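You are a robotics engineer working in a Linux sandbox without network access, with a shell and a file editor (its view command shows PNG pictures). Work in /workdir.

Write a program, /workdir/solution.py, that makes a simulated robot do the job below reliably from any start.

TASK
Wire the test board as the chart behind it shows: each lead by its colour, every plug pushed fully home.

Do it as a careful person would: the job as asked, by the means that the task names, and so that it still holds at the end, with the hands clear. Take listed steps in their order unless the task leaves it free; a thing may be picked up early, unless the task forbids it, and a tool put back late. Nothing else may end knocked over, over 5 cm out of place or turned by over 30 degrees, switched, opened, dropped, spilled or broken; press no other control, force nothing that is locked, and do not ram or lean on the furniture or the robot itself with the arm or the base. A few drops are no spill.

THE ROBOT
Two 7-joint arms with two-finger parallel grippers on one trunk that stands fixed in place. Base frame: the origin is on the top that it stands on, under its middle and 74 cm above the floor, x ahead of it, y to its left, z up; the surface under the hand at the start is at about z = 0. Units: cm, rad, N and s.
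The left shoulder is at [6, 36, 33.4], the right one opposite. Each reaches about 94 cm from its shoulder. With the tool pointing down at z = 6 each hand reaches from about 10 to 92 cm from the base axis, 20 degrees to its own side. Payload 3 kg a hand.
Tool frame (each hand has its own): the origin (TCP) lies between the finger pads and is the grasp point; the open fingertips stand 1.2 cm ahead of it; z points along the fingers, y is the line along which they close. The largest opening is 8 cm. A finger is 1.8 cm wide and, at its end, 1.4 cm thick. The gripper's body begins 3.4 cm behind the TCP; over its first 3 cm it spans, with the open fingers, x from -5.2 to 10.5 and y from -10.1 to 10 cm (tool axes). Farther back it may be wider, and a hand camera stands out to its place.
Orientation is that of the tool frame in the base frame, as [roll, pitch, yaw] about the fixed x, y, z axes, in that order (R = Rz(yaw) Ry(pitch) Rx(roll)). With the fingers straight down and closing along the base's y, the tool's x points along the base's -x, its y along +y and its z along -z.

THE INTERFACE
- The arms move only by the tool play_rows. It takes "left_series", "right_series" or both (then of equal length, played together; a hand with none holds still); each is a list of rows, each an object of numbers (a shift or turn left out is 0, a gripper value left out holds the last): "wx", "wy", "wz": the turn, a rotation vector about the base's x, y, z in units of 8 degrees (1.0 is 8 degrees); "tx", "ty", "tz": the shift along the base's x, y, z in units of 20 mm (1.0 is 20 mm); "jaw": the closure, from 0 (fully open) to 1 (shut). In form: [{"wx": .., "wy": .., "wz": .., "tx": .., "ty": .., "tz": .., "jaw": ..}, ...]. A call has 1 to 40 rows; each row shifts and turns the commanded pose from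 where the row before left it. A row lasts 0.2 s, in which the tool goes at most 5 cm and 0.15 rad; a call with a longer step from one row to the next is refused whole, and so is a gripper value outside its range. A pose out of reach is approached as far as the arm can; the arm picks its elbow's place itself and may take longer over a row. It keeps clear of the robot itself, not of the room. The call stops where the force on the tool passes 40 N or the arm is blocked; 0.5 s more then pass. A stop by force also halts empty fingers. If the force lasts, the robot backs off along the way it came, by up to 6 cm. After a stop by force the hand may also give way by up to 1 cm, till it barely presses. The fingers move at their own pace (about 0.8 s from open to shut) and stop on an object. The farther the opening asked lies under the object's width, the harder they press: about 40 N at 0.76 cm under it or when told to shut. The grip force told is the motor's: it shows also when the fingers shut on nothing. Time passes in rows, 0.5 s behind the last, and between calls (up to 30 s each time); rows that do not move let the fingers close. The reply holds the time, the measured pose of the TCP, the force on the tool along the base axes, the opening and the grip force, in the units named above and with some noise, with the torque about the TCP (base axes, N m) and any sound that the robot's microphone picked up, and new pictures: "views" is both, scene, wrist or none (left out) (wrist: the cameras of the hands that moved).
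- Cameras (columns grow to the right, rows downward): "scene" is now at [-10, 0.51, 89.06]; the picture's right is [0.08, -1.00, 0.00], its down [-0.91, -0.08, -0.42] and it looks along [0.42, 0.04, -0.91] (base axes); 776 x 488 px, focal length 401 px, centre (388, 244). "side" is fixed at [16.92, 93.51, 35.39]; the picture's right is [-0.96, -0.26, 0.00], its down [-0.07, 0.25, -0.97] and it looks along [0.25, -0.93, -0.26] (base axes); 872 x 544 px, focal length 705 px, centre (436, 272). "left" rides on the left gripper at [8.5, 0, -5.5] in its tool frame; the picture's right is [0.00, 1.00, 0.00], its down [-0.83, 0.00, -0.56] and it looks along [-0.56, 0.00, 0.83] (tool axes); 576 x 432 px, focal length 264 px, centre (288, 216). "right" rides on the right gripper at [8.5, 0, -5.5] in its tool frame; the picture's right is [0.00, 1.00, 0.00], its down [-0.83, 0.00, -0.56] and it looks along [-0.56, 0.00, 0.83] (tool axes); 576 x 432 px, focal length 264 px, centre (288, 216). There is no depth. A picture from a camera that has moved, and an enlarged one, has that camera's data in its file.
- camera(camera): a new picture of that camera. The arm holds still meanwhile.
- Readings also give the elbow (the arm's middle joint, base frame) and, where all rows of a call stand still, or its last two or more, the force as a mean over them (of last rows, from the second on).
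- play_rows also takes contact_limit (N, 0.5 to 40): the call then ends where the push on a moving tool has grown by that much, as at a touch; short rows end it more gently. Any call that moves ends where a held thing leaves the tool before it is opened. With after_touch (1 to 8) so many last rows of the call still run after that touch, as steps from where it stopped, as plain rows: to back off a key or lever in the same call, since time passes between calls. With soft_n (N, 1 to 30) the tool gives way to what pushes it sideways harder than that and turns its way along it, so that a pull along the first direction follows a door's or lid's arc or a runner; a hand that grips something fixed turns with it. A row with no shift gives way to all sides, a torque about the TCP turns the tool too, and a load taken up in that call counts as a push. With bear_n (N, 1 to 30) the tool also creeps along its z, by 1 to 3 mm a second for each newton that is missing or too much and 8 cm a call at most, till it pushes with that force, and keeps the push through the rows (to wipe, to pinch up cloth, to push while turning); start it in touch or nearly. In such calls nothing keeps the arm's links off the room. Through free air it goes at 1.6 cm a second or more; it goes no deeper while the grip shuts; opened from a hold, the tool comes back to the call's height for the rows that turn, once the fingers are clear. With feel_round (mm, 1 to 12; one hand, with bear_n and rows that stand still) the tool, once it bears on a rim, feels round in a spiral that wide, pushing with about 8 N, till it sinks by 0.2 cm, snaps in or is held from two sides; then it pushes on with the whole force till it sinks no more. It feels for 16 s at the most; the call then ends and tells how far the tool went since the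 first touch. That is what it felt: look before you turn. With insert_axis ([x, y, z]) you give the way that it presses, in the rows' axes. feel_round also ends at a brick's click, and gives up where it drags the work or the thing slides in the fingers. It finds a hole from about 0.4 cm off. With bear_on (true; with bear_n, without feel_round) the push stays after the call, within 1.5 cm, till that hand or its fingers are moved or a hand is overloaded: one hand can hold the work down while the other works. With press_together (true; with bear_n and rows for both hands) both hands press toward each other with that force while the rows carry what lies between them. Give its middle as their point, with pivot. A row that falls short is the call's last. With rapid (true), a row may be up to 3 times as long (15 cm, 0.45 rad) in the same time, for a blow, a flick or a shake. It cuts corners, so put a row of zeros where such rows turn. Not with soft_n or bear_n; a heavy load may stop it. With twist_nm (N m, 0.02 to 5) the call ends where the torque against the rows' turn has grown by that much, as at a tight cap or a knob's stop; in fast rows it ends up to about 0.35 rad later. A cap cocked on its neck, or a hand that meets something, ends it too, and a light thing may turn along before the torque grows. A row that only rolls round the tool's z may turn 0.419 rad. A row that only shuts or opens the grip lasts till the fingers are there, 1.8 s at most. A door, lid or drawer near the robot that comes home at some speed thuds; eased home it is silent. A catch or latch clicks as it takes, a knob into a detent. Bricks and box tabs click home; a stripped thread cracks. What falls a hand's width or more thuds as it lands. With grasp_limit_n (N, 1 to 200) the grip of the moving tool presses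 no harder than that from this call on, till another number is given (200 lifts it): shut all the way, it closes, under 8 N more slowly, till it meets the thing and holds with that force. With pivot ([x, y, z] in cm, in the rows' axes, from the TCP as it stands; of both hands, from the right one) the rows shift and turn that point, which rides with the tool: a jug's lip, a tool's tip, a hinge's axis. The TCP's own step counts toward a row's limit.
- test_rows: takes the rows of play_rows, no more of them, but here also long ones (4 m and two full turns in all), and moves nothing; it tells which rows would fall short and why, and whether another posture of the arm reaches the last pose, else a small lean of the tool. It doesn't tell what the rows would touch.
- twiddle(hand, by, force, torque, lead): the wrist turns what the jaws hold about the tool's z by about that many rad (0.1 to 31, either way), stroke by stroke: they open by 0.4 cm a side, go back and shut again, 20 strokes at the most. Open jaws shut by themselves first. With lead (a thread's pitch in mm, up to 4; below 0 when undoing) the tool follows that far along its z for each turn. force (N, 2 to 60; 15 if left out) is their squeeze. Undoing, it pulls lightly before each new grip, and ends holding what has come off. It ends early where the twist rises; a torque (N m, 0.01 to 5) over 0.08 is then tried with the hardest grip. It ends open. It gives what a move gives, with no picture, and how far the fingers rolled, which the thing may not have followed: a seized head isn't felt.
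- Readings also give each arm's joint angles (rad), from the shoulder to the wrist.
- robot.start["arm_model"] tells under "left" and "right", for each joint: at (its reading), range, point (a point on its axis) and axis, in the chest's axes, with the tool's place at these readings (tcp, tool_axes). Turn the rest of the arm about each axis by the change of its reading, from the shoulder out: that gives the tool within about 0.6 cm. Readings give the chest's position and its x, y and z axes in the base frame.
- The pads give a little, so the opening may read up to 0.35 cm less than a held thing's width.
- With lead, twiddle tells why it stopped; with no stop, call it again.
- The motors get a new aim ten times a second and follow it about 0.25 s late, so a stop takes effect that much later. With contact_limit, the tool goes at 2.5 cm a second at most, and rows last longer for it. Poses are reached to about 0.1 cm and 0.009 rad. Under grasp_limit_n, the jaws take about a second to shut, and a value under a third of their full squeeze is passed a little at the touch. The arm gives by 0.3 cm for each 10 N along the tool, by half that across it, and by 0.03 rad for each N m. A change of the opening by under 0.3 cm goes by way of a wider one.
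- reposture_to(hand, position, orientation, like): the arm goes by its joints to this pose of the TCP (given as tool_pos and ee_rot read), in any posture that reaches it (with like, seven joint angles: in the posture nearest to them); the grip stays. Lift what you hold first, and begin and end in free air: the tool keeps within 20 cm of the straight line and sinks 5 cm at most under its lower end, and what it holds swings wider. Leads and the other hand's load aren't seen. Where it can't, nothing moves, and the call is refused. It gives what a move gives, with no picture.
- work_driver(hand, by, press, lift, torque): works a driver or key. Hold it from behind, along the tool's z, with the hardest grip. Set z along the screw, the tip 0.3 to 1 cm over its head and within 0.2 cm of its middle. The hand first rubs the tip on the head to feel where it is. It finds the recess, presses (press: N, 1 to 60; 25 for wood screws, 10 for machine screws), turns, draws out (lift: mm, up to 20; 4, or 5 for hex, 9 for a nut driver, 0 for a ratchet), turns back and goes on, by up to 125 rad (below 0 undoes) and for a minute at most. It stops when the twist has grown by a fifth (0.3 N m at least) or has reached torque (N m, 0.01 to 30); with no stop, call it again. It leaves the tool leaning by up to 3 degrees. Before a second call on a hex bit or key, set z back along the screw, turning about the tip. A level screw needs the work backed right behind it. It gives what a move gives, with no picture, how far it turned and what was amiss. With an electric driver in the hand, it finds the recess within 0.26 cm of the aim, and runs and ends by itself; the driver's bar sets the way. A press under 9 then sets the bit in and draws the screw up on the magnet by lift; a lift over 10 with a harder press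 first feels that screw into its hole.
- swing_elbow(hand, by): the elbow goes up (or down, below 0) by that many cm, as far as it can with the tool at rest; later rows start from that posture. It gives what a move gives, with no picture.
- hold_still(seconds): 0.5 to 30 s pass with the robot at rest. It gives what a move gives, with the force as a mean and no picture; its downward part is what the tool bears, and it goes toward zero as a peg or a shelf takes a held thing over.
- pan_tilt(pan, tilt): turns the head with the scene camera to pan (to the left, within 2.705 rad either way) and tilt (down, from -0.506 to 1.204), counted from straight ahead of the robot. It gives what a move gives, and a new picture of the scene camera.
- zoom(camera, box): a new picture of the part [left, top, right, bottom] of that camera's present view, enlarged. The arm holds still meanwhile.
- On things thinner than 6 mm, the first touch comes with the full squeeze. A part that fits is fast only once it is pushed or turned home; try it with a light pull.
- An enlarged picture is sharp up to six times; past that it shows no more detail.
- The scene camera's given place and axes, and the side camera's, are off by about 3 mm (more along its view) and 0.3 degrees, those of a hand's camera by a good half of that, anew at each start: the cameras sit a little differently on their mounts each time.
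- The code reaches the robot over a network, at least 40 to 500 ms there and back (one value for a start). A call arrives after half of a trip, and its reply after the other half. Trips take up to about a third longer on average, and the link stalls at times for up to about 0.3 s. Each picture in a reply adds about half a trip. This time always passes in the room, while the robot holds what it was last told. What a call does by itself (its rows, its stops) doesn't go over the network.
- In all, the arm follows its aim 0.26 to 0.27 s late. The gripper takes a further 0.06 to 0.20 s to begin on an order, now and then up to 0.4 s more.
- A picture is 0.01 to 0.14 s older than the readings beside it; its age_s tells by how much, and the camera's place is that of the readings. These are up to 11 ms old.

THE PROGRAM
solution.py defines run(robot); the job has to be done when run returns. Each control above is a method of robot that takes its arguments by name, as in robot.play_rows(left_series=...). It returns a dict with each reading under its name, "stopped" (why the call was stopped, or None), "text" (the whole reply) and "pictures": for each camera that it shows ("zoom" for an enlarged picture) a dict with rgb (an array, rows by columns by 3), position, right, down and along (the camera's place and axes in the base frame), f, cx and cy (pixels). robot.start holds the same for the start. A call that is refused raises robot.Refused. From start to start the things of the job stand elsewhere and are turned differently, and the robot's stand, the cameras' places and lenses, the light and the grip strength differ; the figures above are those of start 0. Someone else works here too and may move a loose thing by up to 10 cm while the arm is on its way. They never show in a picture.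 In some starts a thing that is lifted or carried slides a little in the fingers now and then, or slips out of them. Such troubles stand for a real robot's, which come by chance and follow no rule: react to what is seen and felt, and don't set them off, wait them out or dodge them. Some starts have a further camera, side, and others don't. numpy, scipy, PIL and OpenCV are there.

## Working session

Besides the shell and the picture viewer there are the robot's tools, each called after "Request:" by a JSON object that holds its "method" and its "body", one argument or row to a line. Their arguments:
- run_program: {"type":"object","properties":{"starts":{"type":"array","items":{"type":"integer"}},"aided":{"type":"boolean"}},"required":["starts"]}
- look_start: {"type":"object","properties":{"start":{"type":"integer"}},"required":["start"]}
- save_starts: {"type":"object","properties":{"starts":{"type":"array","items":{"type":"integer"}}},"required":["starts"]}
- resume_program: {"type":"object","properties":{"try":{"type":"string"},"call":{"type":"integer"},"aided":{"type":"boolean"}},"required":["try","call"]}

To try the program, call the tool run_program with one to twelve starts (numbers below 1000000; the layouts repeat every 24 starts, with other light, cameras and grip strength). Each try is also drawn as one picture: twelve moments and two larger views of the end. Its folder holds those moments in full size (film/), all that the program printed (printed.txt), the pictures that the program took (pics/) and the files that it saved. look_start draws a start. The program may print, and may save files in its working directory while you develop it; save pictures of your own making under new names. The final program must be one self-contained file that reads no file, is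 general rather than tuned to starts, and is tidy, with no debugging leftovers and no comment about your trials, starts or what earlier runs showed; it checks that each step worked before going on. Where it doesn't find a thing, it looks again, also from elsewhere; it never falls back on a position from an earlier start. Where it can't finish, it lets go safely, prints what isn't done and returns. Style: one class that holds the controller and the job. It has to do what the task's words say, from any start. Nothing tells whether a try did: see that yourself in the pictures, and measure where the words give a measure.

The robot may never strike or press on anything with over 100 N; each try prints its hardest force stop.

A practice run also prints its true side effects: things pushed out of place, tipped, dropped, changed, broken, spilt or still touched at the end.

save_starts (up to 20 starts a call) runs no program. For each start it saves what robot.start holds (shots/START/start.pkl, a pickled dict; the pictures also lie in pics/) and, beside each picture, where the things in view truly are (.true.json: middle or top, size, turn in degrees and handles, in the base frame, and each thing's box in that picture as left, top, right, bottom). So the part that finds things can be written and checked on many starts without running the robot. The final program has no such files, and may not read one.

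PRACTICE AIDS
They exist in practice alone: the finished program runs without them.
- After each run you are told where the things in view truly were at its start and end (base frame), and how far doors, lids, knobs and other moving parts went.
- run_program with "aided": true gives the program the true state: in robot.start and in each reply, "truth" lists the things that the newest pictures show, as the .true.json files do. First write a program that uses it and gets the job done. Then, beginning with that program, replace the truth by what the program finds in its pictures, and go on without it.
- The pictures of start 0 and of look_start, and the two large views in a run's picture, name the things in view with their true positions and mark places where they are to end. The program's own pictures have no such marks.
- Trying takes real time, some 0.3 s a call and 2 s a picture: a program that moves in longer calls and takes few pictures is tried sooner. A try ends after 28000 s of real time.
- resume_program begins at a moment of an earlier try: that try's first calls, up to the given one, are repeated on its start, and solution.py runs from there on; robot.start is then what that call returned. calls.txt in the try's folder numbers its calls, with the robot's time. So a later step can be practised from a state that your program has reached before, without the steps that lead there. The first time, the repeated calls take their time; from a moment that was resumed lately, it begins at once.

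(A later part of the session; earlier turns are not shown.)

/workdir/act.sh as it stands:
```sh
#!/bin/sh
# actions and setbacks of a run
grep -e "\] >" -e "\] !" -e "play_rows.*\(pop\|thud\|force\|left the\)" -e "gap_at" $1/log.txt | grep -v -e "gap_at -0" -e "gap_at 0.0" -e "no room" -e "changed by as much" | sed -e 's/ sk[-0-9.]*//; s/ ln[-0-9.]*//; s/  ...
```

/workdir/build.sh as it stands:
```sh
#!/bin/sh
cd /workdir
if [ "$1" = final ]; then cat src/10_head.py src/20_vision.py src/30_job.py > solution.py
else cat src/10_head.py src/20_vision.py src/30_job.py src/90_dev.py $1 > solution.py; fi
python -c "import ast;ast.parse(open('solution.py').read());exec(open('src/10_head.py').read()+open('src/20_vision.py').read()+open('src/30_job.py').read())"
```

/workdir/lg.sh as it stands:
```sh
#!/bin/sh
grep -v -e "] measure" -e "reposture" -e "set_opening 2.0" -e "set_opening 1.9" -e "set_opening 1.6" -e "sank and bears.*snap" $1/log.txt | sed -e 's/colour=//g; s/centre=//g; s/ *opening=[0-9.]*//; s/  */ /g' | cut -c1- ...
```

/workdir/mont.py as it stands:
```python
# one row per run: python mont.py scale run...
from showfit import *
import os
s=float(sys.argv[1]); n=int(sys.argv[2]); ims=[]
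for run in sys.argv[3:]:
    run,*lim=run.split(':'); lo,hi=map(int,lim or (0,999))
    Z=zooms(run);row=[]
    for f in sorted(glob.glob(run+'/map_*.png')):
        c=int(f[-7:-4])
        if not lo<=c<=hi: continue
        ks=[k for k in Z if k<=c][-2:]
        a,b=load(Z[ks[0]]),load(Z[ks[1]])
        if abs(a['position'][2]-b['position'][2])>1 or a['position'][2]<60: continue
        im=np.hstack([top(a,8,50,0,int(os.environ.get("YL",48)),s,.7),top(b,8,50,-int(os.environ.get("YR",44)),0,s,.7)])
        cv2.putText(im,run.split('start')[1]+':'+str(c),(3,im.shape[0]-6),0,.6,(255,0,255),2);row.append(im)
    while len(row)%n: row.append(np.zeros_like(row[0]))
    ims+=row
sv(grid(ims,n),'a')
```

Request:
{"method": "run_program", "body": {
  "starts": [96,97,100,103,107,108,109,113]
}}

```text
start 96: the program ran to its end; ended at 827 s after 371 calls; force stops 0; side effects: none; picture: runs/025_start96/film.png
truly, at the start (base frame, cm): green lead middle [29.9, 10.4, 0.3]; green plug middle [36.0, 20.1, 0.8], turned -54.0 degrees; green plug middle [42.1, 11.6, 0.8], turned -54.0 degrees; yellow lead middle [16.2, -4.6, 0.5]; yellow plug middle [27.2, -1.6, 0.8], turned -100.0 degrees; yellow plug middle [26.4, -10.4, 0.8], turned -95.0 degrees; blue lead middle [26.5, 30.4, 0.3]; blue plug middle [34.0, 39.6, 0.8], turned -65.0 degrees; blue plug middle [38.3, 30.2, 0.8], turned -65.0 degrees; white lead middle [22.0, -4.0, 0.3]; white plug middle [30.7, 4.0, 0.8], turned -76.0 degrees; white plug middle [33.7, -6.0, 0.8], turned -72.0 degrees; red lead middle [14.3, -17.6, 0.3]; red plug middle [26.0, -17.2, 0.8], turned -115.0 degrees; red plug middle [21.7, -26.7, 0.8], turned -115.0 degrees; wiring chart middle [64.0, 2.1, 13.3], turned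 -89.0 degrees
truly, at the end (base frame, cm): green lead middle [33.6, 20.5, 2.0]; green plug middle [43.7, 28.0, 4.0], turned -89.0 degrees; green plug middle [43.7, 11.6, 4.1], turned -90.0 degrees; yellow lead middle [33.8, -0.6, 1.9]; yellow plug middle [43.7, 8.3, 4.0], turned -91.0 degrees; yellow plug middle [43.7, -9.5, 4.0], turned -90.0 degrees; blue lead middle [33.5, 12.3, 2.1]; blue plug middle [43.7, 19.5, 4.1], turned -90.0 degrees; blue plug middle [43.7, 5.0, 4.1], turned -90.0 degrees; white lead middle [34.0, -8.2, 1.9]; white plug middle [43.7, 1.6, 4.0], turned -89.0 degrees; white plug middle [43.7, -18.0, 4.1], turned -91.0 degrees; red lead middle [34.9, -14.0, 2.6]; red plug middle [43.6, -1.6, 4.0], turned -90.0 degrees; red plug middle [43.5, -26.5, 4.1], turned -90.0 degrees
calls 371 time 826.8 wired 10

start 97: the program ran to its end; ended at 940 s after 375 calls; force stops 0; side effects: none; picture: runs/025_start97/film.png
truly, at the start (base frame, cm): green lead middle [17.2, 10.6, 0.4]; green plug middle [27.1, 16.9, 0.8], turned -84.0 degrees; green plug middle [28.5, 6.6, 0.8], turned -84.0 degrees; yellow lead middle [23.4, -9.1, 0.3]; yellow plug middle [33.6, -3.0, 0.8], turned -85.0 degrees; yellow plug middle [34.5, -13.3, 0.8], turned -85.0 degrees; blue lead middle [29.9, 36.8, 0.3]; blue plug middle [40.8, 41.5, 0.8], turned -93.0 degrees; blue plug middle [40.3, 31.1, 0.8], turned -93.0 degrees; white lead middle [25.1, 13.5, 0.3]; white plug middle [35.1, 20.0, 0.8], turned -83.0 degrees; white plug middle [36.3, 9.6, 0.8], turned -83.0 degrees; red lead middle [33.2, -31.6, 0.3]; red plug middle [41.7, -23.5, 0.8], turned -73.0 degrees; red plug middle [44.7, -33.5, 0.8], turned -73.0 degrees; wiring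 chart middle [63.0, 11.5, 13.3], turned -91.0 degrees
truly, at the end (base frame, cm): green lead middle [33.6, 24.7, 2.1]; green plug middle [43.7, 33.0, 4.0], turned -90.0 degrees; green plug middle [43.7, 16.6, 4.0], turned -90.0 degrees; yellow lead middle [33.7, 4.4, 2.1]; yellow plug middle [43.7, 13.3, 4.0], turned -90.0 degrees; yellow plug middle [43.7, -4.5, 4.0], turned -90.0 degrees; blue lead middle [33.5, 17.3, 1.9]; blue plug middle [43.7, 24.5, 4.0], turned -90.0 degrees; blue plug middle [43.7, 10.0, 4.0], turned -90.0 degrees; white lead middle [34.0, -3.2, 1.9]; white plug middle [43.7, 6.6, 4.0], turned -88.0 degrees; white plug middle [43.7, -13.0, 4.0], turned -91.0 degrees; red lead middle [35.0, -9.2, 1.8]; red plug middle [43.5, 3.3, 4.0], turned -86.0 degrees; red plug middle [43.6, -21.5, 4.0], turned -90.0 degrees
calls 375 time 940.3 wired 10

start 100: the program ran to its end; ended at 865 s after 384 calls; force stops 0; side effects: none; picture: runs/025_start100/film.png
truly, at the start (base frame, cm): green lead middle [22.3, 12.6, 0.3]; green plug middle [31.0, 20.7, 0.8], turned -73.0 degrees; green plug middle [34.0, 10.7, 0.8], turned -73.0 degrees; yellow lead middle [30.7, -14.3, 0.3]; yellow plug middle [42.0, -10.6, 0.8], turned -98.0 degrees; yellow plug middle [40.7, -20.9, 0.8], turned -98.0 degrees; blue lead middle [26.5, 32.1, 0.3]; blue plug middle [35.9, 39.4, 0.8], turned -78.0 degrees; blue plug middle [38.0, 29.2, 0.8], turned -78.0 degrees; white lead middle [29.0, 4.6, 0.3]; white plug middle [41.0, 9.6, 0.8], turned -110.0 degrees; white plug middle [37.6, -0.2, 0.8], turned -110.0 degrees; red lead middle [22.8, -30.3, 0.3]; red plug middle [31.7, -22.7, 0.8], turned -76.0 degrees; red plug middle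 [34.2, -32.8, 0.8], turned -76.0 degrees; wiring chart middle [63.0, 2.9, 13.3], turned -91.0 degrees
truly, at the end (base frame, cm): green lead middle [33.6, 20.0, 1.9]; green plug middle [43.7, 28.0, 4.0], turned -90.0 degrees; green plug middle [43.7, 11.7, 4.0], turned -92.0 degrees; yellow lead middle [33.7, -0.7, 2.1]; yellow plug middle [43.7, 8.3, 4.0], turned -90.0 degrees; yellow plug middle [43.7, -9.5, 4.0], turned -90.0 degrees; blue lead middle [33.5, 12.2, 2.0]; blue plug middle [43.7, 19.5, 4.0], turned -90.0 degrees; blue plug middle [43.7, 5.0, 4.0], turned -89.0 degrees; white lead middle [34.5, -10.3, 2.0]; white plug middle [43.7, 1.6, 4.0], turned -88.0 degrees; white plug middle [43.7, -18.0, 4.0], turned -91.0 degrees; red lead middle [35.0, -14.1, 2.3]; red plug middle [43.6, -1.6, 3.9], turned -90.0 degrees; red plug middle [43.6, -26.5, 4.0], turned -90.0 degrees
calls 384 time 865.1 wired 10

start 103: the program ran to its end; ended at 772 s after 343 calls; force stops 0; side effects: none; picture: runs/025_start103/film.png
truly, at the start (base frame, cm): green lead middle [30.0, 4.2, 0.3]; green plug middle [40.3, 10.0, 0.8], turned -87.0 degrees; green plug middle [40.9, -0.4, 0.8], turned -87.0 degrees; yellow lead middle [19.6, -19.1, 0.3]; yellow plug middle [28.0, -10.6, 0.8], turned -71.0 degrees; yellow plug middle [31.4, -20.5, 0.8], turned -71.0 degrees; blue lead middle [33.5, 35.8, 0.3]; blue plug middle [45.2, 34.2, 0.8], turned -124.0 degrees; blue plug middle [39.5, 25.5, 0.8], turned -124.0 degrees; white lead middle [29.9, -17.3, 0.4]; white plug middle [41.3, -13.2, 0.8], turned -99.0 degrees; white plug middle [39.6, -23.5, 0.8], turned -99.0 degrees; red lead middle [31.1, -44.4, 0.3]; red plug middle [41.2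, -38.5, 0.8], turned -86.0 degrees; red plug middle [41.9, -48.9, 0.8], turned -86.0 degrees; wiring chart middle [62.4, -5.1, 13.3], turned -87.0 degrees
truly, at the end (base frame, cm): green lead middle [33.7, 9.8, 1.9]; green plug middle [43.7, 18.0, 4.0], turned -90.0 degrees; green plug middle [43.7, 1.6, 4.0], turned -90.0 degrees; yellow lead middle [33.8, -10.4, 1.9]; yellow plug middle [43.8, -1.7, 4.0], turned -90.0 degrees; yellow plug middle [43.7, -19.5, 4.0], turned -91.0 degrees; blue lead middle [33.5, 2.3, 2.0]; blue plug middle [43.7, 9.5, 4.1], turned -90.0 degrees; blue plug middle [43.7, -4.9, 4.0], turned -91.0 degrees; white lead middle [34.1, -18.3, 2.1]; white plug middle [43.7, -8.2, 4.0], turned -92.0 degrees; white plug middle [43.7, -28.0, 4.1], turned -90.0 degrees; red lead middle [34.9, -24.0, 2.5]; red plug middle [43.6, -11.6, 4.0], turned -90.0 degrees; red plug middle [43.6, -36.5, 4.0], turned -90.0 degrees
Trying again: the red lead was held back on its way.
calls 343 time 772.2 wired 10

start 107: the program ran to its end; ended at 773 s after 335 calls; force stops 0; side effects: none; picture: runs/025_start107/film.png
truly, at the start (base frame, cm): green lead middle [29.5, 20.3, 0.3]; green plug middle [41.3, 21.5, 0.8], turned -111.0 degrees; green plug middle [37.7, 11.7, 0.8], turned -111.0 degrees; yellow lead middle [16.6, -7.8, 0.3]; yellow plug middle [26.2, -0.7, 0.8], turned -80.0 degrees; yellow plug middle [28.0, -11.0, 0.8], turned -80.0 degrees; blue lead middle [31.8, 40.4, 0.3]; blue plug middle [43.1, 43.9, 0.8], turned -99.0 degrees; blue plug middle [41.5, 33.6, 0.8], turned -99.0 degrees; white lead middle [28.2, -1.8, 0.3]; white plug middle [38.2, 1.2, 0.8], turned -86.0 degrees; white plug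 middle [38.9, -9.1, 0.8], turned -86.0 degrees; red lead middle [29.4, -21.9, 0.3]; red plug middle [40.1, -17.1, 0.8], turned -92.0 degrees; red plug middle [39.7, -27.5, 0.8], turned -92.0 degrees; wiring chart middle [63.5, 0.0, 13.3], turned -92.0 degrees
truly, at the end (base frame, cm): green lead middle [33.6, 19.8, 1.9]; green plug middle [43.7, 28.0, 4.0], turned -88.0 degrees; green plug middle [43.7, 11.7, 4.0], turned -92.0 degrees; yellow lead middle [33.7, -0.7, 2.3]; yellow plug middle [43.7, 8.3, 4.1], turned -90.0 degrees; yellow plug middle [43.7, -9.5, 4.0], turned -90.0 degrees; blue lead middle [33.5, 11.9, 2.0]; blue plug middle [43.7, 19.5, 4.1], turned -90.0 degrees; blue plug middle [43.7, 4.9, 4.0], turned -86.0 degrees; white lead middle [34.3, -6.4, 2.1]; white plug middle [43.7, 1.8, 4.0], turned -92.0 degrees; white plug middle [43.7, -18.0, 4.1], turned -90.0 degrees; red lead middle [34.9, -14.0, 2.4]; red plug middle [43.6, -1.6, 4.0], turned -90.0 degrees; red plug middle [43.6, -26.5, 4.0], turned -90.0 degrees
calls 335 time 773.0 wired 10

start 108: the program ran to its end; ended at 1169 s after 512 calls; force stops 0; side effects: none; picture: runs/025_start108/film.png
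truly, at the start (base frame, cm): green lead middle [25.0, 9.2, 0.3]; green plug middle [36.5, 12.1, 0.8], turned -102.0 degrees; green plug middle [34.4, 1.9, 0.8], turned -102.0 degrees; yellow lead middle [23.4, -15.4, 0.4]; yellow plug middle [33.4, -8.8, 0.8], turned -82.0 degrees; yellow plug middle [34.7, -19.2, 0.8], turned -83.0 degrees; blue lead middle [35.4, 43.4, 0.3]; blue plug middle [47.1, 41.6, 0.8], turned -125.0 degrees; blue plug middle [41.2, 33.1, 0.8], turned -125.0 degrees; white lead middle [25.3, -6.6, 0.3]; white plug middle [36.3, -2.2, 0.8], turned -94.0 degrees; white plug middle [35.5, -12.6, 0.8], turned -94.0 degrees; red lead middle [23.6, -37.8, 0.3]; red plug middle [32.5, -30.2, 0.8], turned -76.0 degrees; red plug middle [35.1, -40.3, 0.8], turned -76.0 degrees; wiring chart middle [63.1, -3.5, 13.3], turned -88.0 degrees
truly, at the end (base frame, cm): green lead middle [35.3, 22.8, 4.9]; green plug middle [43.8, 28.0, 4.0], turned -90.0 degrees; green plug middle [43.7, 11.7, 4.0], turned -92.0 degrees; yellow lead middle [33.8, -0.7, 2.0]; yellow plug middle [43.7, 8.3, 4.0], turned -90.0 degrees; yellow plug middle [43.7, -9.5, 4.0], turned -90.0 degrees; blue lead middle [33.8, 13.4, 2.2]; blue plug middle [43.7, 19.5, 4.1], turned -90.0 degrees; blue plug middle [43.6, 5.0, 4.0], turned -91.0 degrees; white lead middle [34.1, -8.1, 1.9]; white plug middle [43.7, 1.7, 4.0], turned -91.0 degrees; white plug middle [43.7, -18.0, 4.0], turned -90.0 degrees; red lead middle [34.9, -14.0, 2.4]; red plug middle [43.6, -1.6, 4.0], turned -90.0 degrees; red plug middle [43.6, -26.5, 4.0], turned -90.0 degrees
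Trying again: the fingers met something beside the blue lead.
Trying again: the blue lead was held back on its way.
Trying again: the fingers met something beside the blue lead.
Trying again: the left arm has too little room to carry the blue plug.
Trying again: the fingers met something beside the blue lead.
Trying again: the left arm has too little room to carry the blue plug.
Trying again: the fingers met something beside the blue lead.
Trying again: the blue lead was held back on its way.
Trying again: the blue lead was held back on its way.
Trying again: the blue lead was held back on its way.
calls 512 time 1169.1 wired 10

start 109: the program ran to its end; ended at 1007 s after 414 calls; force stops 0; side effects: none; picture: runs/025_start109/film.png
truly, at the start (base frame, cm): green lead middle [19.6, 2.7, 0.4]; green plug middle [27.5, 11.6, 0.8], turned -67.0 degrees; green plug middle [31.5, 2.0, 0.8], turned -68.0 degrees; yellow lead middle [23.8, -21.5, 0.3]; yellow plug middle [30.6, -11.7, 0.8], turned -61.0 degrees; yellow plug middle [35.7, -20.8, 0.8], turned -61.0 degrees; blue lead middle [28.3, 22.1, 0.3]; blue plug middle [39.9, 24.7, 0.8], turned -103.0 degrees; blue plug middle [37.5, 14.5, 0.8], turned -103.0 degrees; white lead middle [29.5, -0.9, 0.3]; white plug middle [40.7, 3.2, 0.8], turned -96.0 degrees; white plug middle [39.6, -7.1, 0.8], turned -96.0 degrees; red lead middle [31.3, -23.1, 0.7]; red plug middle [42.3, -25.3, 0.8], turned -125.0 degrees; red plug middle [36.4, -33.8, 0.8], turned -125.0 degrees; wiring chart middle [63.0, 2.5, 13.3], turned -92.0 degrees
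truly, at the end (base frame, cm): green lead middle [33.6, 20.1, 2.1]; green plug middle [43.7, 28.0, 4.1], turned -90.0 degrees; green plug middle [43.7, 11.7, 4.0], turned -93.0 degrees; yellow lead middle [33.7, -0.7, 2.0]; yellow plug middle [43.8, 8.3, 4.0], turned -90.0 degrees; yellow plug middle [43.8, -9.5, 4.0], turned -90.0 degrees; blue lead middle [33.5, 12.0, 1.9]; blue plug middle [43.7, 19.5, 4.1], turned -90.0 degrees; blue plug middle [43.7, 4.9, 4.0], turned -86.0 degrees; white lead middle [34.1, -7.9, 1.9]; white plug middle [43.7, 1.8, 4.0], turned -93.0 degrees; white plug middle [43.7, -18.0, 4.0], turned -91.0 degrees; red lead middle [35.0, -13.6, 2.9]; red plug middle [43.5, -1.6, 4.0], turned -91.0 degrees; red plug middle [43.6, -26.5, 4.0], turned -90.0 degrees
Trying again: the yellow plug slipped out of the fingers.
calls 414 time 1006.9 wired 10

start 113: the program ran to its end; ended at 636 s after 418 calls; force stops 0; side effects: none; picture: runs/025_start113/film.png
truly, at the start (base frame, cm): green lead middle [27.9, 9.4, 0.3]; green plug middle [39.2, 13.0, 0.8], turned -98.0 degrees; green plug middle [37.7, 2.7, 0.8], turned -98.0 degrees; yellow lead middle [26.8, -29.7, 0.3]; yellow plug middle [35.3, -21.3, 0.8], turned -72.0 degrees; yellow plug middle [38.6, -31.2, 0.8], turned -72.0 degrees; blue lead middle [14.9, 15.8, 0.3]; blue plug middle [26.1, 19.7, 0.8], turned -97.0 degrees; blue plug middle [24.8, 9.3, 0.8], turned -97.0 degrees; white lead middle [23.1, -9.5, 0.3]; white plug middle [33.5, -3.8, 0.8], turned -87.0 degrees; white plug middle [34.0, -14.2, 0.8], turned -87.0 degrees; red lead middle [36.0, -50.9, 0.3]; red plug middle [42.2, -41.0, 0.8], turned -59.0 degrees; red plug middle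 [47.6, -49.9, 0.8], turned -59.0 degrees; wiring chart middle [62.5, -5.1, 13.3], turned -88.0 degrees
truly, at the end (base frame, cm): green lead middle [33.7, 9.9, 2.0]; green plug middle [43.7, 18.0, 4.0], turned -90.0 degrees; green plug middle [43.7, 1.6, 4.1], turned -90.0 degrees; yellow lead middle [19.0, -30.9, 0.3]; yellow plug middle [28.1, -26.0, 0.8], turned -91.0 degrees; yellow plug middle [31.1, -35.1, 0.8], turned -93.0 degrees; blue lead middle [16.5, 10.3, 0.3]; blue plug middle [27.0, 18.9, 0.8], turned -76.0 degrees; blue plug middle [26.6, 1.2, 0.8], turned -105.0 degrees; white lead middle [20.0, -11.4, 0.3]; white plug middle [26.7, -4.9, 0.8], turned -88.0 degrees; white plug middle [34.0, -14.2, 0.8], turned -87.0 degrees; red lead middle [36.0, -50.9, 0.3]; red plug middle [42.2, -41.0, 0.8], turned -59.0 degrees; red plug middle [47.6, -49.9, 0.8], turned -59.0 degrees; wiring chart middle [62.5, -5.1, 13.3], turned -88.0 degrees
Trying again: the blue plug slipped out of the fingers.
Trying again: the left hand fell short of its aim.
Trying again: the left hand fell short of its aim.
Trying again: the left hand fell short of its aim.
Trying again: the left hand fell short of its aim.
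Trying again: the left hand fell short of its aim.
Trying again: the left hand fell short of its aim.
Trying again: the left hand fell short of its aim.
Trying again: the left hand fell short of its aim.
Trying again: the left hand fell short of its aim.
Trying again: the left hand fell short of its aim.
Trying again: the left hand fell short of its aim.
Trying again: the left hand fell short of its aim.
Trying again: the left hand fell short of its aim.
Trying again: the left hand fell short of its aim.
Trying again: the left hand fell short of its aim.
Trying again: the left hand fell short of its aim.
Trying again: the left hand fell short of its aim.
Trying again: the left hand fell short of its aim.
Trying again: the left hand fell short of its aim.
Trying again: the left hand fell short of its aim.
Trying again: the left hand fell short of its aim.
Trying again: the left hand fell short of its aim.
Trying again: the left hand fell short of its aim.
Trying again: the left hand fell short of its aim.
Trying again: the left hand fell short of its aim.
Trying again: the left hand fell short of its aim.
Trying again: the left hand fell short of its aim.
Trying again: the left hand fell short of its aim.
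Trying again: the left hand fell short of its aim.
Trying again: the left hand fell short of its aim.
Trying again: the left hand fell short of its aim.
Trying again: the left hand fell short of its aim.
Trying again: the left hand fell short of its aim.
Trying again: the left hand fell short of its aim.
Trying again: the left hand fell short of its aim.
Trying again: the left hand fell short of its aim.
Trying again: the left hand fell short of its aim.
Trying again: the left hand fell short of its aim.
Giving up: the left hand fell short of its aim.
Not done: a green plug is not home; a blue plug is not home; a green plug is not home; a yellow plug is not home; a blue plug is not home; a white plug is not home; a red plug is not home; a yellow plug is not home; a white plug is not home; a red plug is not home.
calls 418 time 635.8 wired 2
```

```bash
cd /workdir; ./act.sh runs/025_start113 | cut -c1-700; ./lg.sh runs/025_start113 230 | awk '/slipped/{f=1} f' | head -42; grep -n "" runs/025_start113/joints.txt | awk -F: '{print $2}' | awk '$1>120 && $1<175' | cut -c1-130
```

```text
[17]bR(25,10) r 1.3>(26,1) [33]WgL(39,13) r 0.0 [58]WgR(38,3) l -8.0 [83]wL(33,-4) l 1.3>(26,-5) [99]WbL(26,19) r 0.0 [111] play_rows right [25.71, 19.09, 12.6] [0.7, 0.3, 0.6] 0 [111] !blue plugipped out of the fingers [116]yR(38,-31) l 2.8>(31,-35) [132]yL(35,-21) l 1.6>(28,-26) [153]search () [154] ! search the left hand fell short of its aim [160]search () [161] ! search the left hand fell short of its aim [167]search () [168] ! search the left hand fell short of its aim [174]search () [175] ! search the left hand fell short of its aim [181]search () [182] ! search the left hand fell short of its aim [188]search () [189] ! search the left hand fell short of its aim [195]search () [196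] !
[111] ! the blue plug slipped out of the fingers
[115] plugs r(42,-41,29) r(47,-50,28) y(35,-21,18) y(38,-31,16) b(27,19,15) b(26,1,-15) w(27,-5,1) w(34,-14,0)
[116] > shift yR(38,-31) l 2.8 ->(31,-35) sk0.00 ln0.21 bk0.35 sl1.5 cl0.30 g0.0
[119] fit [ 0.11 -0.02 0.05] 0.93 
[124] play_rows left [30.53, -35.02, 1.73] [0.8, -0.4, -0.3] 1.63 the force on the tool changed by as much as was asked; the c 
[125] set_opening 3.27
[127] set_opening 5.74
[131] plugs r(42,-41,29) r(47,-50,28) y(35,-21,18) y(31,-35,-1) b(27,19,16) b(26,1,-15) w(27,-5,1) w(34,-14,0)
[132] > shift yL(35,-21) l 1.6 ->(28,-26) sk0.00 ln0.21 bk0.35 sl1.5 cl0.30 g0.0
[135] fit [ 0.07 -0.06 0.01] 0.92 
[140] play_rows left [27.61, -25.99, 1.75] [0.0, -0.3, 0.1] 1.65 the force on the tool changed by as much as was asked; the c 
[141] set_opening 3.21
[143] set_opening 5.75
[146] set_opening 8.00
[153] > search ()
[154] ! search the left hand fell short of its aim
[160] > search ()
[161] ! search the left hand fell short of its aim
[167] > search ()
[168] ! search the left hand fell short of its aim
[174] > search ()
[175] ! search the left hand fell short of its aim
[181] > search ()
[182] ! search the left hand fell short of its aim
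[188] > search ()
[189] ! search the left hand fell short of its aim
[195] > search ()
[196] ! search the left hand fell short of its aim
[202] > search ()
[203] ! search the left hand fell short of its aim
[209] > search ()
[210] ! search the left hand fell short of its aim
[216] > search ()
[217] ! search the left hand fell short of its aim
[223] > search ()
[224] ! search the left hand fell short of its aim
[230] > search ()
[231] ! search the left hand fell short of its aim
[237] > search ()
[238] ! search the left hand fell short of its aim
[244] > search ()
[245] ! search the left hand fell short of its aim
121 l [38.12, -31.27, 1.74] [0.944, 1.086, 0.312, 1.237, -0.625, 0.906, 1.822] [0.1, 0.2, 0.2] 3.24
122 l [38.12, -31.26, 1.73] [0.944, 1.086, 0.312, 1.237, -0.625, 0.906, 1.822] [-0.1, 0.2, 0.1] 1.63
123 l [30.56, -34.97, 3.77] [1.002, 1.058, 0.386, 1.269, -0.7, 0.897, 1.649] [0.1, 0.3, 0.1] 1.63
124 l [30.53, -35.02, 1.73] [1.014, 1.1, 0.372, 1.239, -0.705, 0.878, 1.653] [0.8, -0.4, -0.3] 1.63
125 l [30.52, -35.02, 1.72] [1.014, 1.1, 0.372, 1.239, -0.705, 0.878, 1.653] [0.6, -0.8, 0.2] 3.27
126 l [30.52, -35.03, 3.2] [1.009, 1.068, 0.377, 1.26, -0.696, 0.892, 1.649] [0.0, -0.5, 0.0] 3.27
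127 l [30.52, -35.03, 3.2] [1.009, 1.068, 0.377, 1.258, -0.696, 0.892, 1.649] [-0.3, -1.0, 0.0] 5.74
128 l [30.5, -34.98, 12.03] [0.831, 0.984, 0.656, 1.302, -0.86, 1.073, 1.691] [-0.1, 0.1, 0.1] 5.74
129 l [39.89, 62.02, 41.98] [-0.387, -0.429, -0.229, 2.274, -0.094, 1.286, -0.569] [-0.8, -0.5, 1.2] 5.74
133 l [34.66, -21.35, 9.77] [-1.351, -0.744, 2.45, 1.869, 0.379, 0.684, 1.258] [-1.1, 0.8, 0.0] 3.24
136 l [34.86, -21.33, 6.76] [-1.375, -0.808, 2.48, 1.847, 0.419, 0.654, 1.25] [-0.9, 0.6, -0.1] 3.24
137 l [34.72, -21.34, 1.75] [-1.428, -0.902, 2.548, 1.81, 0.452, 0.585, 1.248] [0.2, -0.4, 0.0] 3.24
138 l [34.72, -21.34, 1.76] [-1.428, -0.902, 2.548, 1.81, 0.45, 0.585, 1.248] [-0.8, 0.7, 0.3] 1.65
139 l [27.61, -26.02, 3.8] [-1.319, -0.869, 2.559, 1.796, 0.428, 0.572, 1.065] [0.0, -0.9, 0.1] 1.65
140 l [27.61, -25.99, 1.75] [-1.333, -0.913, 2.578, 1.778, 0.45, 0.548, 1.058] [0.0, -0.3, 0.1] 1.65
141 l [27.61, -25.99, 1.74] [-1.333, -0.913, 2.578, 1.778, 0.45, 0.548, 1.058] [-0.4, -0.1, -0.1] 3.21
142 l [27.6, -26.0, 3.24] [-1.318, -0.885, 2.557, 1.792, 0.443, 0.567, 1.056] [-0.1, -0.5, -0.3] 3.21
143 l [27.61, -26.0, 3.22] [-1.318, -0.885, 2.557, 1.792, 0.443, 0.567, 1.056] [1.0, 0.6, -0.6] 5.75
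144 l [27.66, -25.97, 10.25] [-1.585, -0.634, 2.829, 1.848, -0.033, 0.625, 1.333] [-0.4, 0.2, -0.8] 5.75
145 l [27.62, -26.01, 3.17] [-1.337, -0.876, 2.578, 1.792, 0.414, 0.56, 1.075] [0.3, 0.0, -0.2] 5.75
146 l [27.63, -26.01, 3.17] [-1.337, -0.876, 2.578, 1.792, 0.414, 0.56, 1.075] [0.1, 0.6, -0.3] 8.0
147 l [27.63, -25.96, 8.99] [-1.494, -0.681, 2.735, 1.845, 0.086, 0.606, 1.264] [-0.8, 0.4, 0.3] 8.0
148 l [27.64, -25.97, 8.99] [-1.494, -0.681, 2.735, 1.845, 0.086, 0.606, 1.264] [0.9, -0.4, 0.3] 8.0
149 l [27.64, -25.97, 8.99] [-1.494, -0.681, 2.735, 1.845, 0.086, 0.606, 1.264] [-1.4, -0.1, 0.2] 8.0
150 l [26.25, -25.93, 9.88] [-1.382, -0.672, 2.653, 1.88, 0.014, 0.586, 1.365] [0.5, 0.1, 0.0] 8.0
151 l [26.16, -25.95, 9.88] [-1.388, -0.67, 2.66, 1.878, 0.021, 0.59, 1.358] [0.5, -0.1, 1.0] 8.0
154 l [26.16, -25.94, 9.97] [-1.388, -0.668, 2.658, 1.88, 0.021, 0.592, 1.358] [0.5, -0.1, 0.6] 8.0
155 l [26.16, -25.93, 9.96] [-1.388, -0.668, 2.658, 1.88, 0.021, 0.592, 1.358] [0.6, -0.3, 0.2] 8.0
156 l [26.16, -25.93, 9.96] [-1.388, -0.668, 2.658, 1.88, 0.021, 0.592, 1.358] [-0.8, -0.2, 0.3] 8.0
157 l [26.16, -25.94, 9.96] [-1.388, -0.668, 2.658, 1.88, 0.021, 0.592, 1.358] [0.1, 0.6, -0.6] 8.0
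158 l [26.16, -25.93, 9.96] [-1.388, -0.668, 2.658, 1.88, 0.021, 0.592, 1.358] [-0.4, 0.0, -0.5] 8.0
161 l [26.16, -25.93, 9.96] [-1.388, -0.668, 2.658, 1.88, 0.021, 0.592, 1.358] [-0.4, 0.0, -0.3] 8.0
162 l [26.16, -25.93, 9.96] [-1.388, -0.668, 2.658, 1.88, 0.021, 0.592, 1.358] [-0.5, -0.8, 0.0] 8.0
163 l [26.16, -25.93, 9.96] [-1.388, -0.668, 2.658, 1.88, 0.021, 0.592, 1.358] [-0.6, -0.7, 0.8] 8.0
164 l [26.16, -25.93, 9.96] [-1.388, -0.668, 2.658, 1.88, 0.021, 0.592, 1.358] [-0.6, -0.6, 0.0] 8.0
165 l [26.16, -25.93, 9.96] [-1.388, -0.668, 2.658, 1.88, 0.021, 0.592, 1.358] [-0.3, -0.6, -0.1] 8.0
168 l [26.16, -25.93, 9.96] [-1.388, -0.668, 2.658, 1.88, 0.021, 0.592, 1.358] [-0.6, -0.3, 0.8] 8.0
169 l [26.16, -25.93, 9.96] [-1.388, -0.668, 2.658, 1.88, 0.021, 0.592, 1.358] [-0.1, 0.0, -0.3] 8.0
170 l [26.16, -25.93, 9.96] [-1.388, -0.668, 2.658, 1.88, 0.021, 0.592, 1.358] [-0.7, -0.1, -0.9] 8.0
171 l [26.16, -25.94, 9.96] [-1.388, -0.668, 2.658, 1.88, 0.021, 0.592, 1.358] [0.0, -0.6, 0.2] 8.0
172 l [26.16, -25.93, 9.96] [-1.388, -0.668, 2.658, 1.88, 0.021, 0.592, 1.358] [0.4, 0.1, 0.0] 8.0
```

View /workdir/runs/025_start113/film.png

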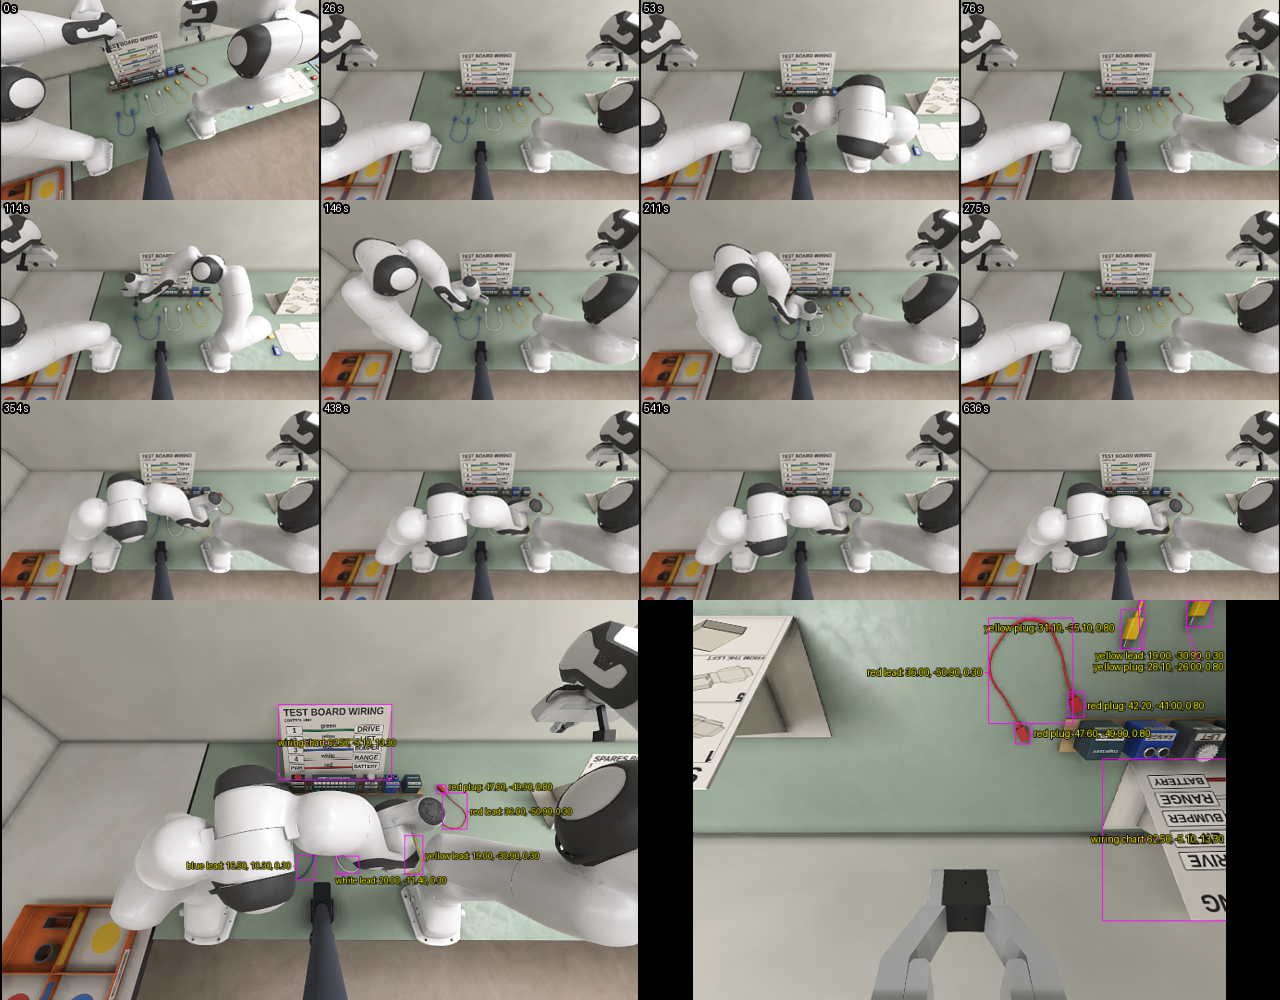

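```bash
cd /workdir && grep -v " l \[" runs/025_start113/joints.txt | awk '$1>95 && $1<135' | cut -c1-130; sed -n '128,152p' runs/025_start113/calls.txt | tr '\n' ';' | cut -c1-900; cp solution.py /tmp/dev_solution.py; cat > /tmp/x.py <<'EOF'

def run(robot):
    s = robot.start
    print(s["left_tool_pos"], s["left_ee_rot"], s["left_joint angles"], s["left_elbow"], s["right_joint angles"], s["right_elbow"])
    print(s["text"][:700])
    for name, row in dict(up={"tz": 1.5}, fwd={"tx": 1.5}, back={"tx": -1.5}, left={"ty": 1.5}, right={"ty": -1.5}, down={"tz": -1.5}, wx={"wx": 1.0}, wxm={"wx": -1.0}).items():
        print(name, robot.test_rows(left_series=[row] * 2)["text"][:260])
    try:
        r = robot.reposture_to(hand="left", position=[40., 62., 42.], orientation=[np.pi, 0., np.pi])
        print("rep", r["left_tool_pos"], r["stopped"])
    except robot.Refused as e:
        print("refused", e)
EOF
./build.sh /tmp/x.py
```

```text
101 r [40.4, 5.63, 9.09] [0.049, 0.552, 0.808, 2.251, -1.084, 0.609, 1.7] [1.4, 0.2, 1.0] 7.99
103 r [40.31, 13.69, 8.95] [0.218, 0.709, 0.798, 2.012, -1.061, 0.754, 1.705] [-0.9, -0.1, -0.8] 7.99
105 r [25.69, 19.48, 9.65] [0.374, 0.709, 0.895, 2.077, -1.136, 0.756, 1.649] [-0.3, -0.3, 0.9] 3.16
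108 r [25.63, 19.21, 6.82] [0.417, 0.75, 0.833, 2.066, -1.194, 0.723, 1.721] [0.5, -0.2, -0.6] 3.16
109 r [25.7, 19.09, 1.79] [0.492, 0.845, 0.731, 2.019, -1.293, 0.677, 1.791] [-0.5, 0.2, 0.0] 3.16
110 r [25.7, 19.09, 1.79] [0.492, 0.845, 0.731, 2.019, -1.293, 0.677, 1.791] [0.2, 0.0, 0.1] 1.65
111 r [25.71, 19.09, 12.6] [0.321, 0.642, 0.955, 2.107, -1.065, 0.773, 1.634] [0.7, 0.3, 0.6] 0.01
112 r [40.0, -62.0, 41.96] [-2.119, 1.342, 2.194, 2.164, -0.998, 1.922, 0.223] [-0.9, 0.1, -0.4] 0.01
128 307.7 s play_rows;129 315.6 s play_rows;130 315.9 s zoom;131 316.3 s zoom;132 321.1 s test_rows;133 328.7 s play_rows;134 328.9 s test_rows;135 329.2 s zoom;136 331.0 s play_rows;137 334.2 s play_rows;138 335.6 s play_rows;139 343.4 s play_rows;140 345.6 s play_rows;141 346.7 s play_rows;142 348.5 s play_rows;143 349.7 s play_rows;144 354.1 s play_rows;145 358.1 s play_rows;146 359.5 s play_rows;147 363.3 s play_rows;148 364.3 s play_rows;149 365.3 s play_rows;150 366.4 s play_rows;151 367.4 s play_rows;152 367.6 s zoom;
```

Request:
{"method": "resume_program", "body": {
  "try": "025_start113",
  "call": 151
}}

```text
start 113: the program ran to its end; ended at 357 s after 9 calls; force stops 0; side effects: none; picture: runs/026_start113/film.png
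truly, at the start (base frame, cm): green lead middle [27.9, 9.4, 0.3]; green plug middle [39.2, 13.0, 0.8], turned -98.0 degrees; green plug middle [37.7, 2.7, 0.8], turned -98.0 degrees; yellow lead middle [26.8, -29.7, 0.3]; yellow plug middle [35.3, -21.3, 0.8], turned -72.0 degrees; yellow plug middle [38.6, -31.2, 0.8], turned -72.0 degrees; blue lead middle [14.9, 15.8, 0.3]; blue plug middle [26.1, 19.7, 0.8], turned -97.0 degrees; blue plug middle [24.8, 9.3, 0.8], turned -97.0 degrees; white lead middle [23.1, -9.5, 0.3]; white plug middle [33.5, -3.8, 0.8], turned -87.0 degrees; white plug middle [34.0, -14.2, 0.8], turned -87.0 degrees; red lead middle [36.0, -50.9, 0.3]; red plug middle [42.2, -41.0, 0.8], turned -59.0 degrees; red plug middle [47.6, -49.9, 0.8], turned -59.0 degrees; wiring chart middle [62.5, -5.1, 13.3], turned -88.0 degrees
truly, at the end (base frame, cm): green lead middle [33.7, 9.8, 1.9]; green plug middle [43.7, 18.0, 4.0], turned -90.0 degrees; green plug middle [43.7, 1.6, 4.0], turned -90.0 degrees; yellow lead middle [22.7, -28.5, 0.3]; yellow plug middle [35.3, -21.4, 0.8], turned -72.0 degrees; yellow plug middle [31.1, -35.0, 0.8], turned -89.0 degrees; blue lead middle [16.4, 10.3, 0.3]; blue plug middle [26.9, 19.1, 0.8], turned -75.0 degrees; blue plug middle [26.6, 1.2, 0.8], turned -105.0 degrees; white lead middle [20.1, -11.4, 0.3]; white plug middle [26.8, -4.9, 0.8], turned -88.0 degrees; white plug middle [34.0, -14.2, 0.8], turned -87.0 degrees; red lead middle [36.0, -50.9, 0.3]; red plug middle [42.2, -41.0, 0.8], turned -59.0 degrees; red plug middle [47.6, -49.9, 0.8], turned -59.0 degrees
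[34.12, -36.71, 36.59] [3.108, 0.168, 2.962] [1.127, 0.981, 0.389, 0.511, -0.489, 1.639, 1.122] [16.16, 7.09, 44.55] [-0.291, -0.436, -0.309, 2.271, -0.133, 1.293, -0.536] [-0.47, -36.83, 65.42]
time_s: 350.3
left_tool_pos: [34.12, -36.71, 36.59]
left_ee_rot: [3.108, 0.168, 2.962]
left_contact_force: [0.2, -0.2, 0.8]
left_torque: [-0.01, -0.01, 0.03]
left_width: 8.01
left_grip_force: 0.1
left_joint angles: [1.127, 0.981, 0.389, 0.511, -0.489, 1.639, 1.122]
left_elbow: [16.16, 7.09, 44.55]
left hand out of reach, approached as far as the arm can: row 1 (row 1: the arm is stretched; short by 1.1 cm and 0.087 rad)
right_tool_pos: [40.0, -61.98, 41.96]
right_ee_rot: [3.14, 0.0, 3.142]
right_contact_force: [-0.2, -1.3, 0.1]
right_torque: [0.01, 0.0, 0.04]
right_width: 0.01
right_grip_force: 15.6
right_joint angles: [-0.291, -0.436, -0.309, 2.271, -0.133, 1.293, -0.536]
right_elbow: [-0.4
up left hand would fall short: row 1, 2 (row 1: the arm is stretched; short by 2.7 cm and 0.0 rad; no clear posture reaches the last pose from here; it does with the tool turned by [-0.506, 0.087, -0.087] rad about the base axes)
fwd left hand would fall short: row 1, 2 (row 1: the arm is stretched; short by 2.5 cm and 0.0 rad; no clear posture reaches the last pose from here; it does with the tool turned by [-0.506, 0.087, -0.087] rad about the base axes)
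back every row is in reach
left every row is in reach
right left hand would fall short: row 1, 2 (row 1: the arm is stretched; short by 2.9 cm and 0.0 rad; no clear posture reaches the last pose from here)
down every row is in reach
wx left hand would fall short: row 1, 2 (row 1: the arm is stretched; short by 0.0 cm and 0.14 rad; no clear posture reaches the last pose from here; it does with the tool turned by [-0.419, -0.262, -0.157] rad about the base axes)
wxm every row is in reach
rep [39.94, 62.06, 42.01] None
```

```bash
cd /workdir && cat > flips.py <<'EOF'
import glob,re,sys,numpy as np
tot=0;fl=0
for r in sorted(sum((glob.glob('runs/'+a+'_*') for a in sys.argv[1:]),[])):
    try: L=open(r+'/joints.txt').read().splitlines()
    except: continue
    prev={}; out=[]
    for l in L:
        m=re.match(r'(\d+) (\w) (\[.*?\]) (\[.*?\])',l); c,h,p,j=int(m[1]),m[2],eval(m[3]),eval(m[4])
        parked=abs(p[1])>60 and p[2]>38
        if not parked and prev.get(h,(0,))[0]:
            tot+=1
            if abs(j[2])>1.8: fl+=1; out.append(f"{c}{h}({p[0]:.0f},{p[1]:.0f},{p[2]:.0f}) j2={j[1]:.1f} from {prev[h][1][0]:.1f},{prev[h][1][2]:.1f}")
        prev[h]=(parked,j)
    if out: print(r[5:],'; '.join(out))
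print(tot,fl)
EOF
python flips.py 023 024 025; ./act.sh runs/025_start108 70 | cut -c1-1500
```

```text
023_start39 34r(26,1,10) j2=-0.5 from -0.2,-0.4; 142l(28,-17,9) j2=-0.7 from -0.5,-0.1; 317r(26,6,10) j2=-0.4 from -0.1,-0.5
023_start56 184r(22,11,10) j2=-0.5 from -0.3,-0.3; 252l(20,-11,10) j2=-0.7 from -0.4,-0.2
023_start68 18l(29,2,10) j2=-0.5 from -0.4,-0.2; 33l(31,-26,25) j2=-0.8 from -0.7,0.0; 57l(31,-26,24) j2=-0.9 from -0.8,0.1; 67l(40,-4,9) j2=-0.6 from -0.9,0.2; 113l(40,13,9) j2=-0.2 from -0.6,0.0
023_start87 34r(27,1,10) j2=-0.5 from -0.1,-0.4; 255l(41,12,9) j2=-0.2 from -0.6,-0.1
024_start101 185l(26,-14,10) j2=-0.6 from -0.4,-0.2; 202l(40,-5,9) j2=-0.5 from -0.6,-0.1
024_start102 358r(40,16,9) j2=-0.7 from -0.6,-0.1
024_start105 167l(40,5,9) j2=-0.4 from -0.7,0.1
024_start106 218r(26,5,10) j2=-0.4 from -0.2,-0.4
024_start112 195r(22,13,10) j2=-0.5 from 0.7,-0.9
025_start100 284l(25,-8,10) j2=-0.4 from -0.2,-0.4; 300l(25,-18,10) j2=-0.7 from -0.5,-0.1
025_start108 111l(33,-9,10) j2=-0.5 from -0.4,-0.2; 178l(28,-17,10) j2=-0.6 from -0.4,-0.2; 195l(40,-5,9) j2=-0.5 from -0.6,-0.1
025_start109 168r(22,12,10) j2=-0.5 from -0.1,-0.5; 300l(28,-18,10) j2=-0.6 from -0.4,-0.3
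025_start113 18r(24,10,10) j2=-0.5 from -0.3,-0.3; 133l(35,-21,10) j2=-0.7 from -0.4,-0.2
025_start96 84r(27,-1,10) j2=-0.8 from -0.2,-0.4; 169r(40,4,9) j2=-0.5 from -0.6,-0.0
025_start97 34l(33,-3,9) j2=-0.4 from -0.4,-0.2
414 30
[17]WgL(36,12) r 1.0 [42]WgR(35,3) l -8.0 [68]WbR(41,33) l 1.3 g1.3 [94]yR(35,-19) l 2.8>(31,-24) [110]yL(33,-9) l 1.8>(28,-17) [127]WwL(36,-2) l 0.0 [152]WwR(36,-13) l -8.0 [177]yL(28,-17) l 2.3>(25,-5) [193]WyR(30,-24) l 0.0 [219]WyL(26,-3) l -8.0 [245]WrL(32,-30) l 2.8 [270]WrR(33,-28) l -8.0 [295]WbL(39,31) r 9.7 g8.7 lo [309] !fingers met something beside the blue lead [313]WbL(39,31) l 13.7 g9.8 lo [325] !blue lead was held back on its way [326] play_rows left [38.31, 30.21, 6.7] [-0.7, -1.1, -0.9] 0.0 the he [339]WbL(41,28) r 17.2 g9.2 lo [348] !fingers met something beside the blue lead [352]WbL(41,28) l 20.4 g9.3 lo [354] !left arm has too little room to carry the blue plug [358]WbL(41,28) r 23.8 g8.8 lo [367] !fingers met something beside the blue lead [371]WbL(41,28) l 27.7 g9.5 lo [373] !left arm has too little room to carry the blue plug [377]WbL(41,28) r 30.7 g8.7 lo [386] !fingers met something beside the blue lead [390]WbL(41,28) l 34.9 g9.8 lo [397] !blue lead was held back on its way [411]~bL(41,30) r 8.9>(24,13) bk3.0 g4.6 [417] !blue lead was held back on its way [427]~bL(40,26) r 0.8>(16,13) bk11.0 g5.2 [433] !blue lead was held back on its way [443]WbL(42,24) r 0.9 g1.4 lo [459]check () [479] gap_at 0.32 [479]press_home ({colour=green across=26.20 home=False} 0.32) 
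```

```bash
cd /workdir && YL=54 YR=20 python mont.py 5 6 runs/025_start108:60:100 runs/025_start108:290:460
```

```text
(no output)
```

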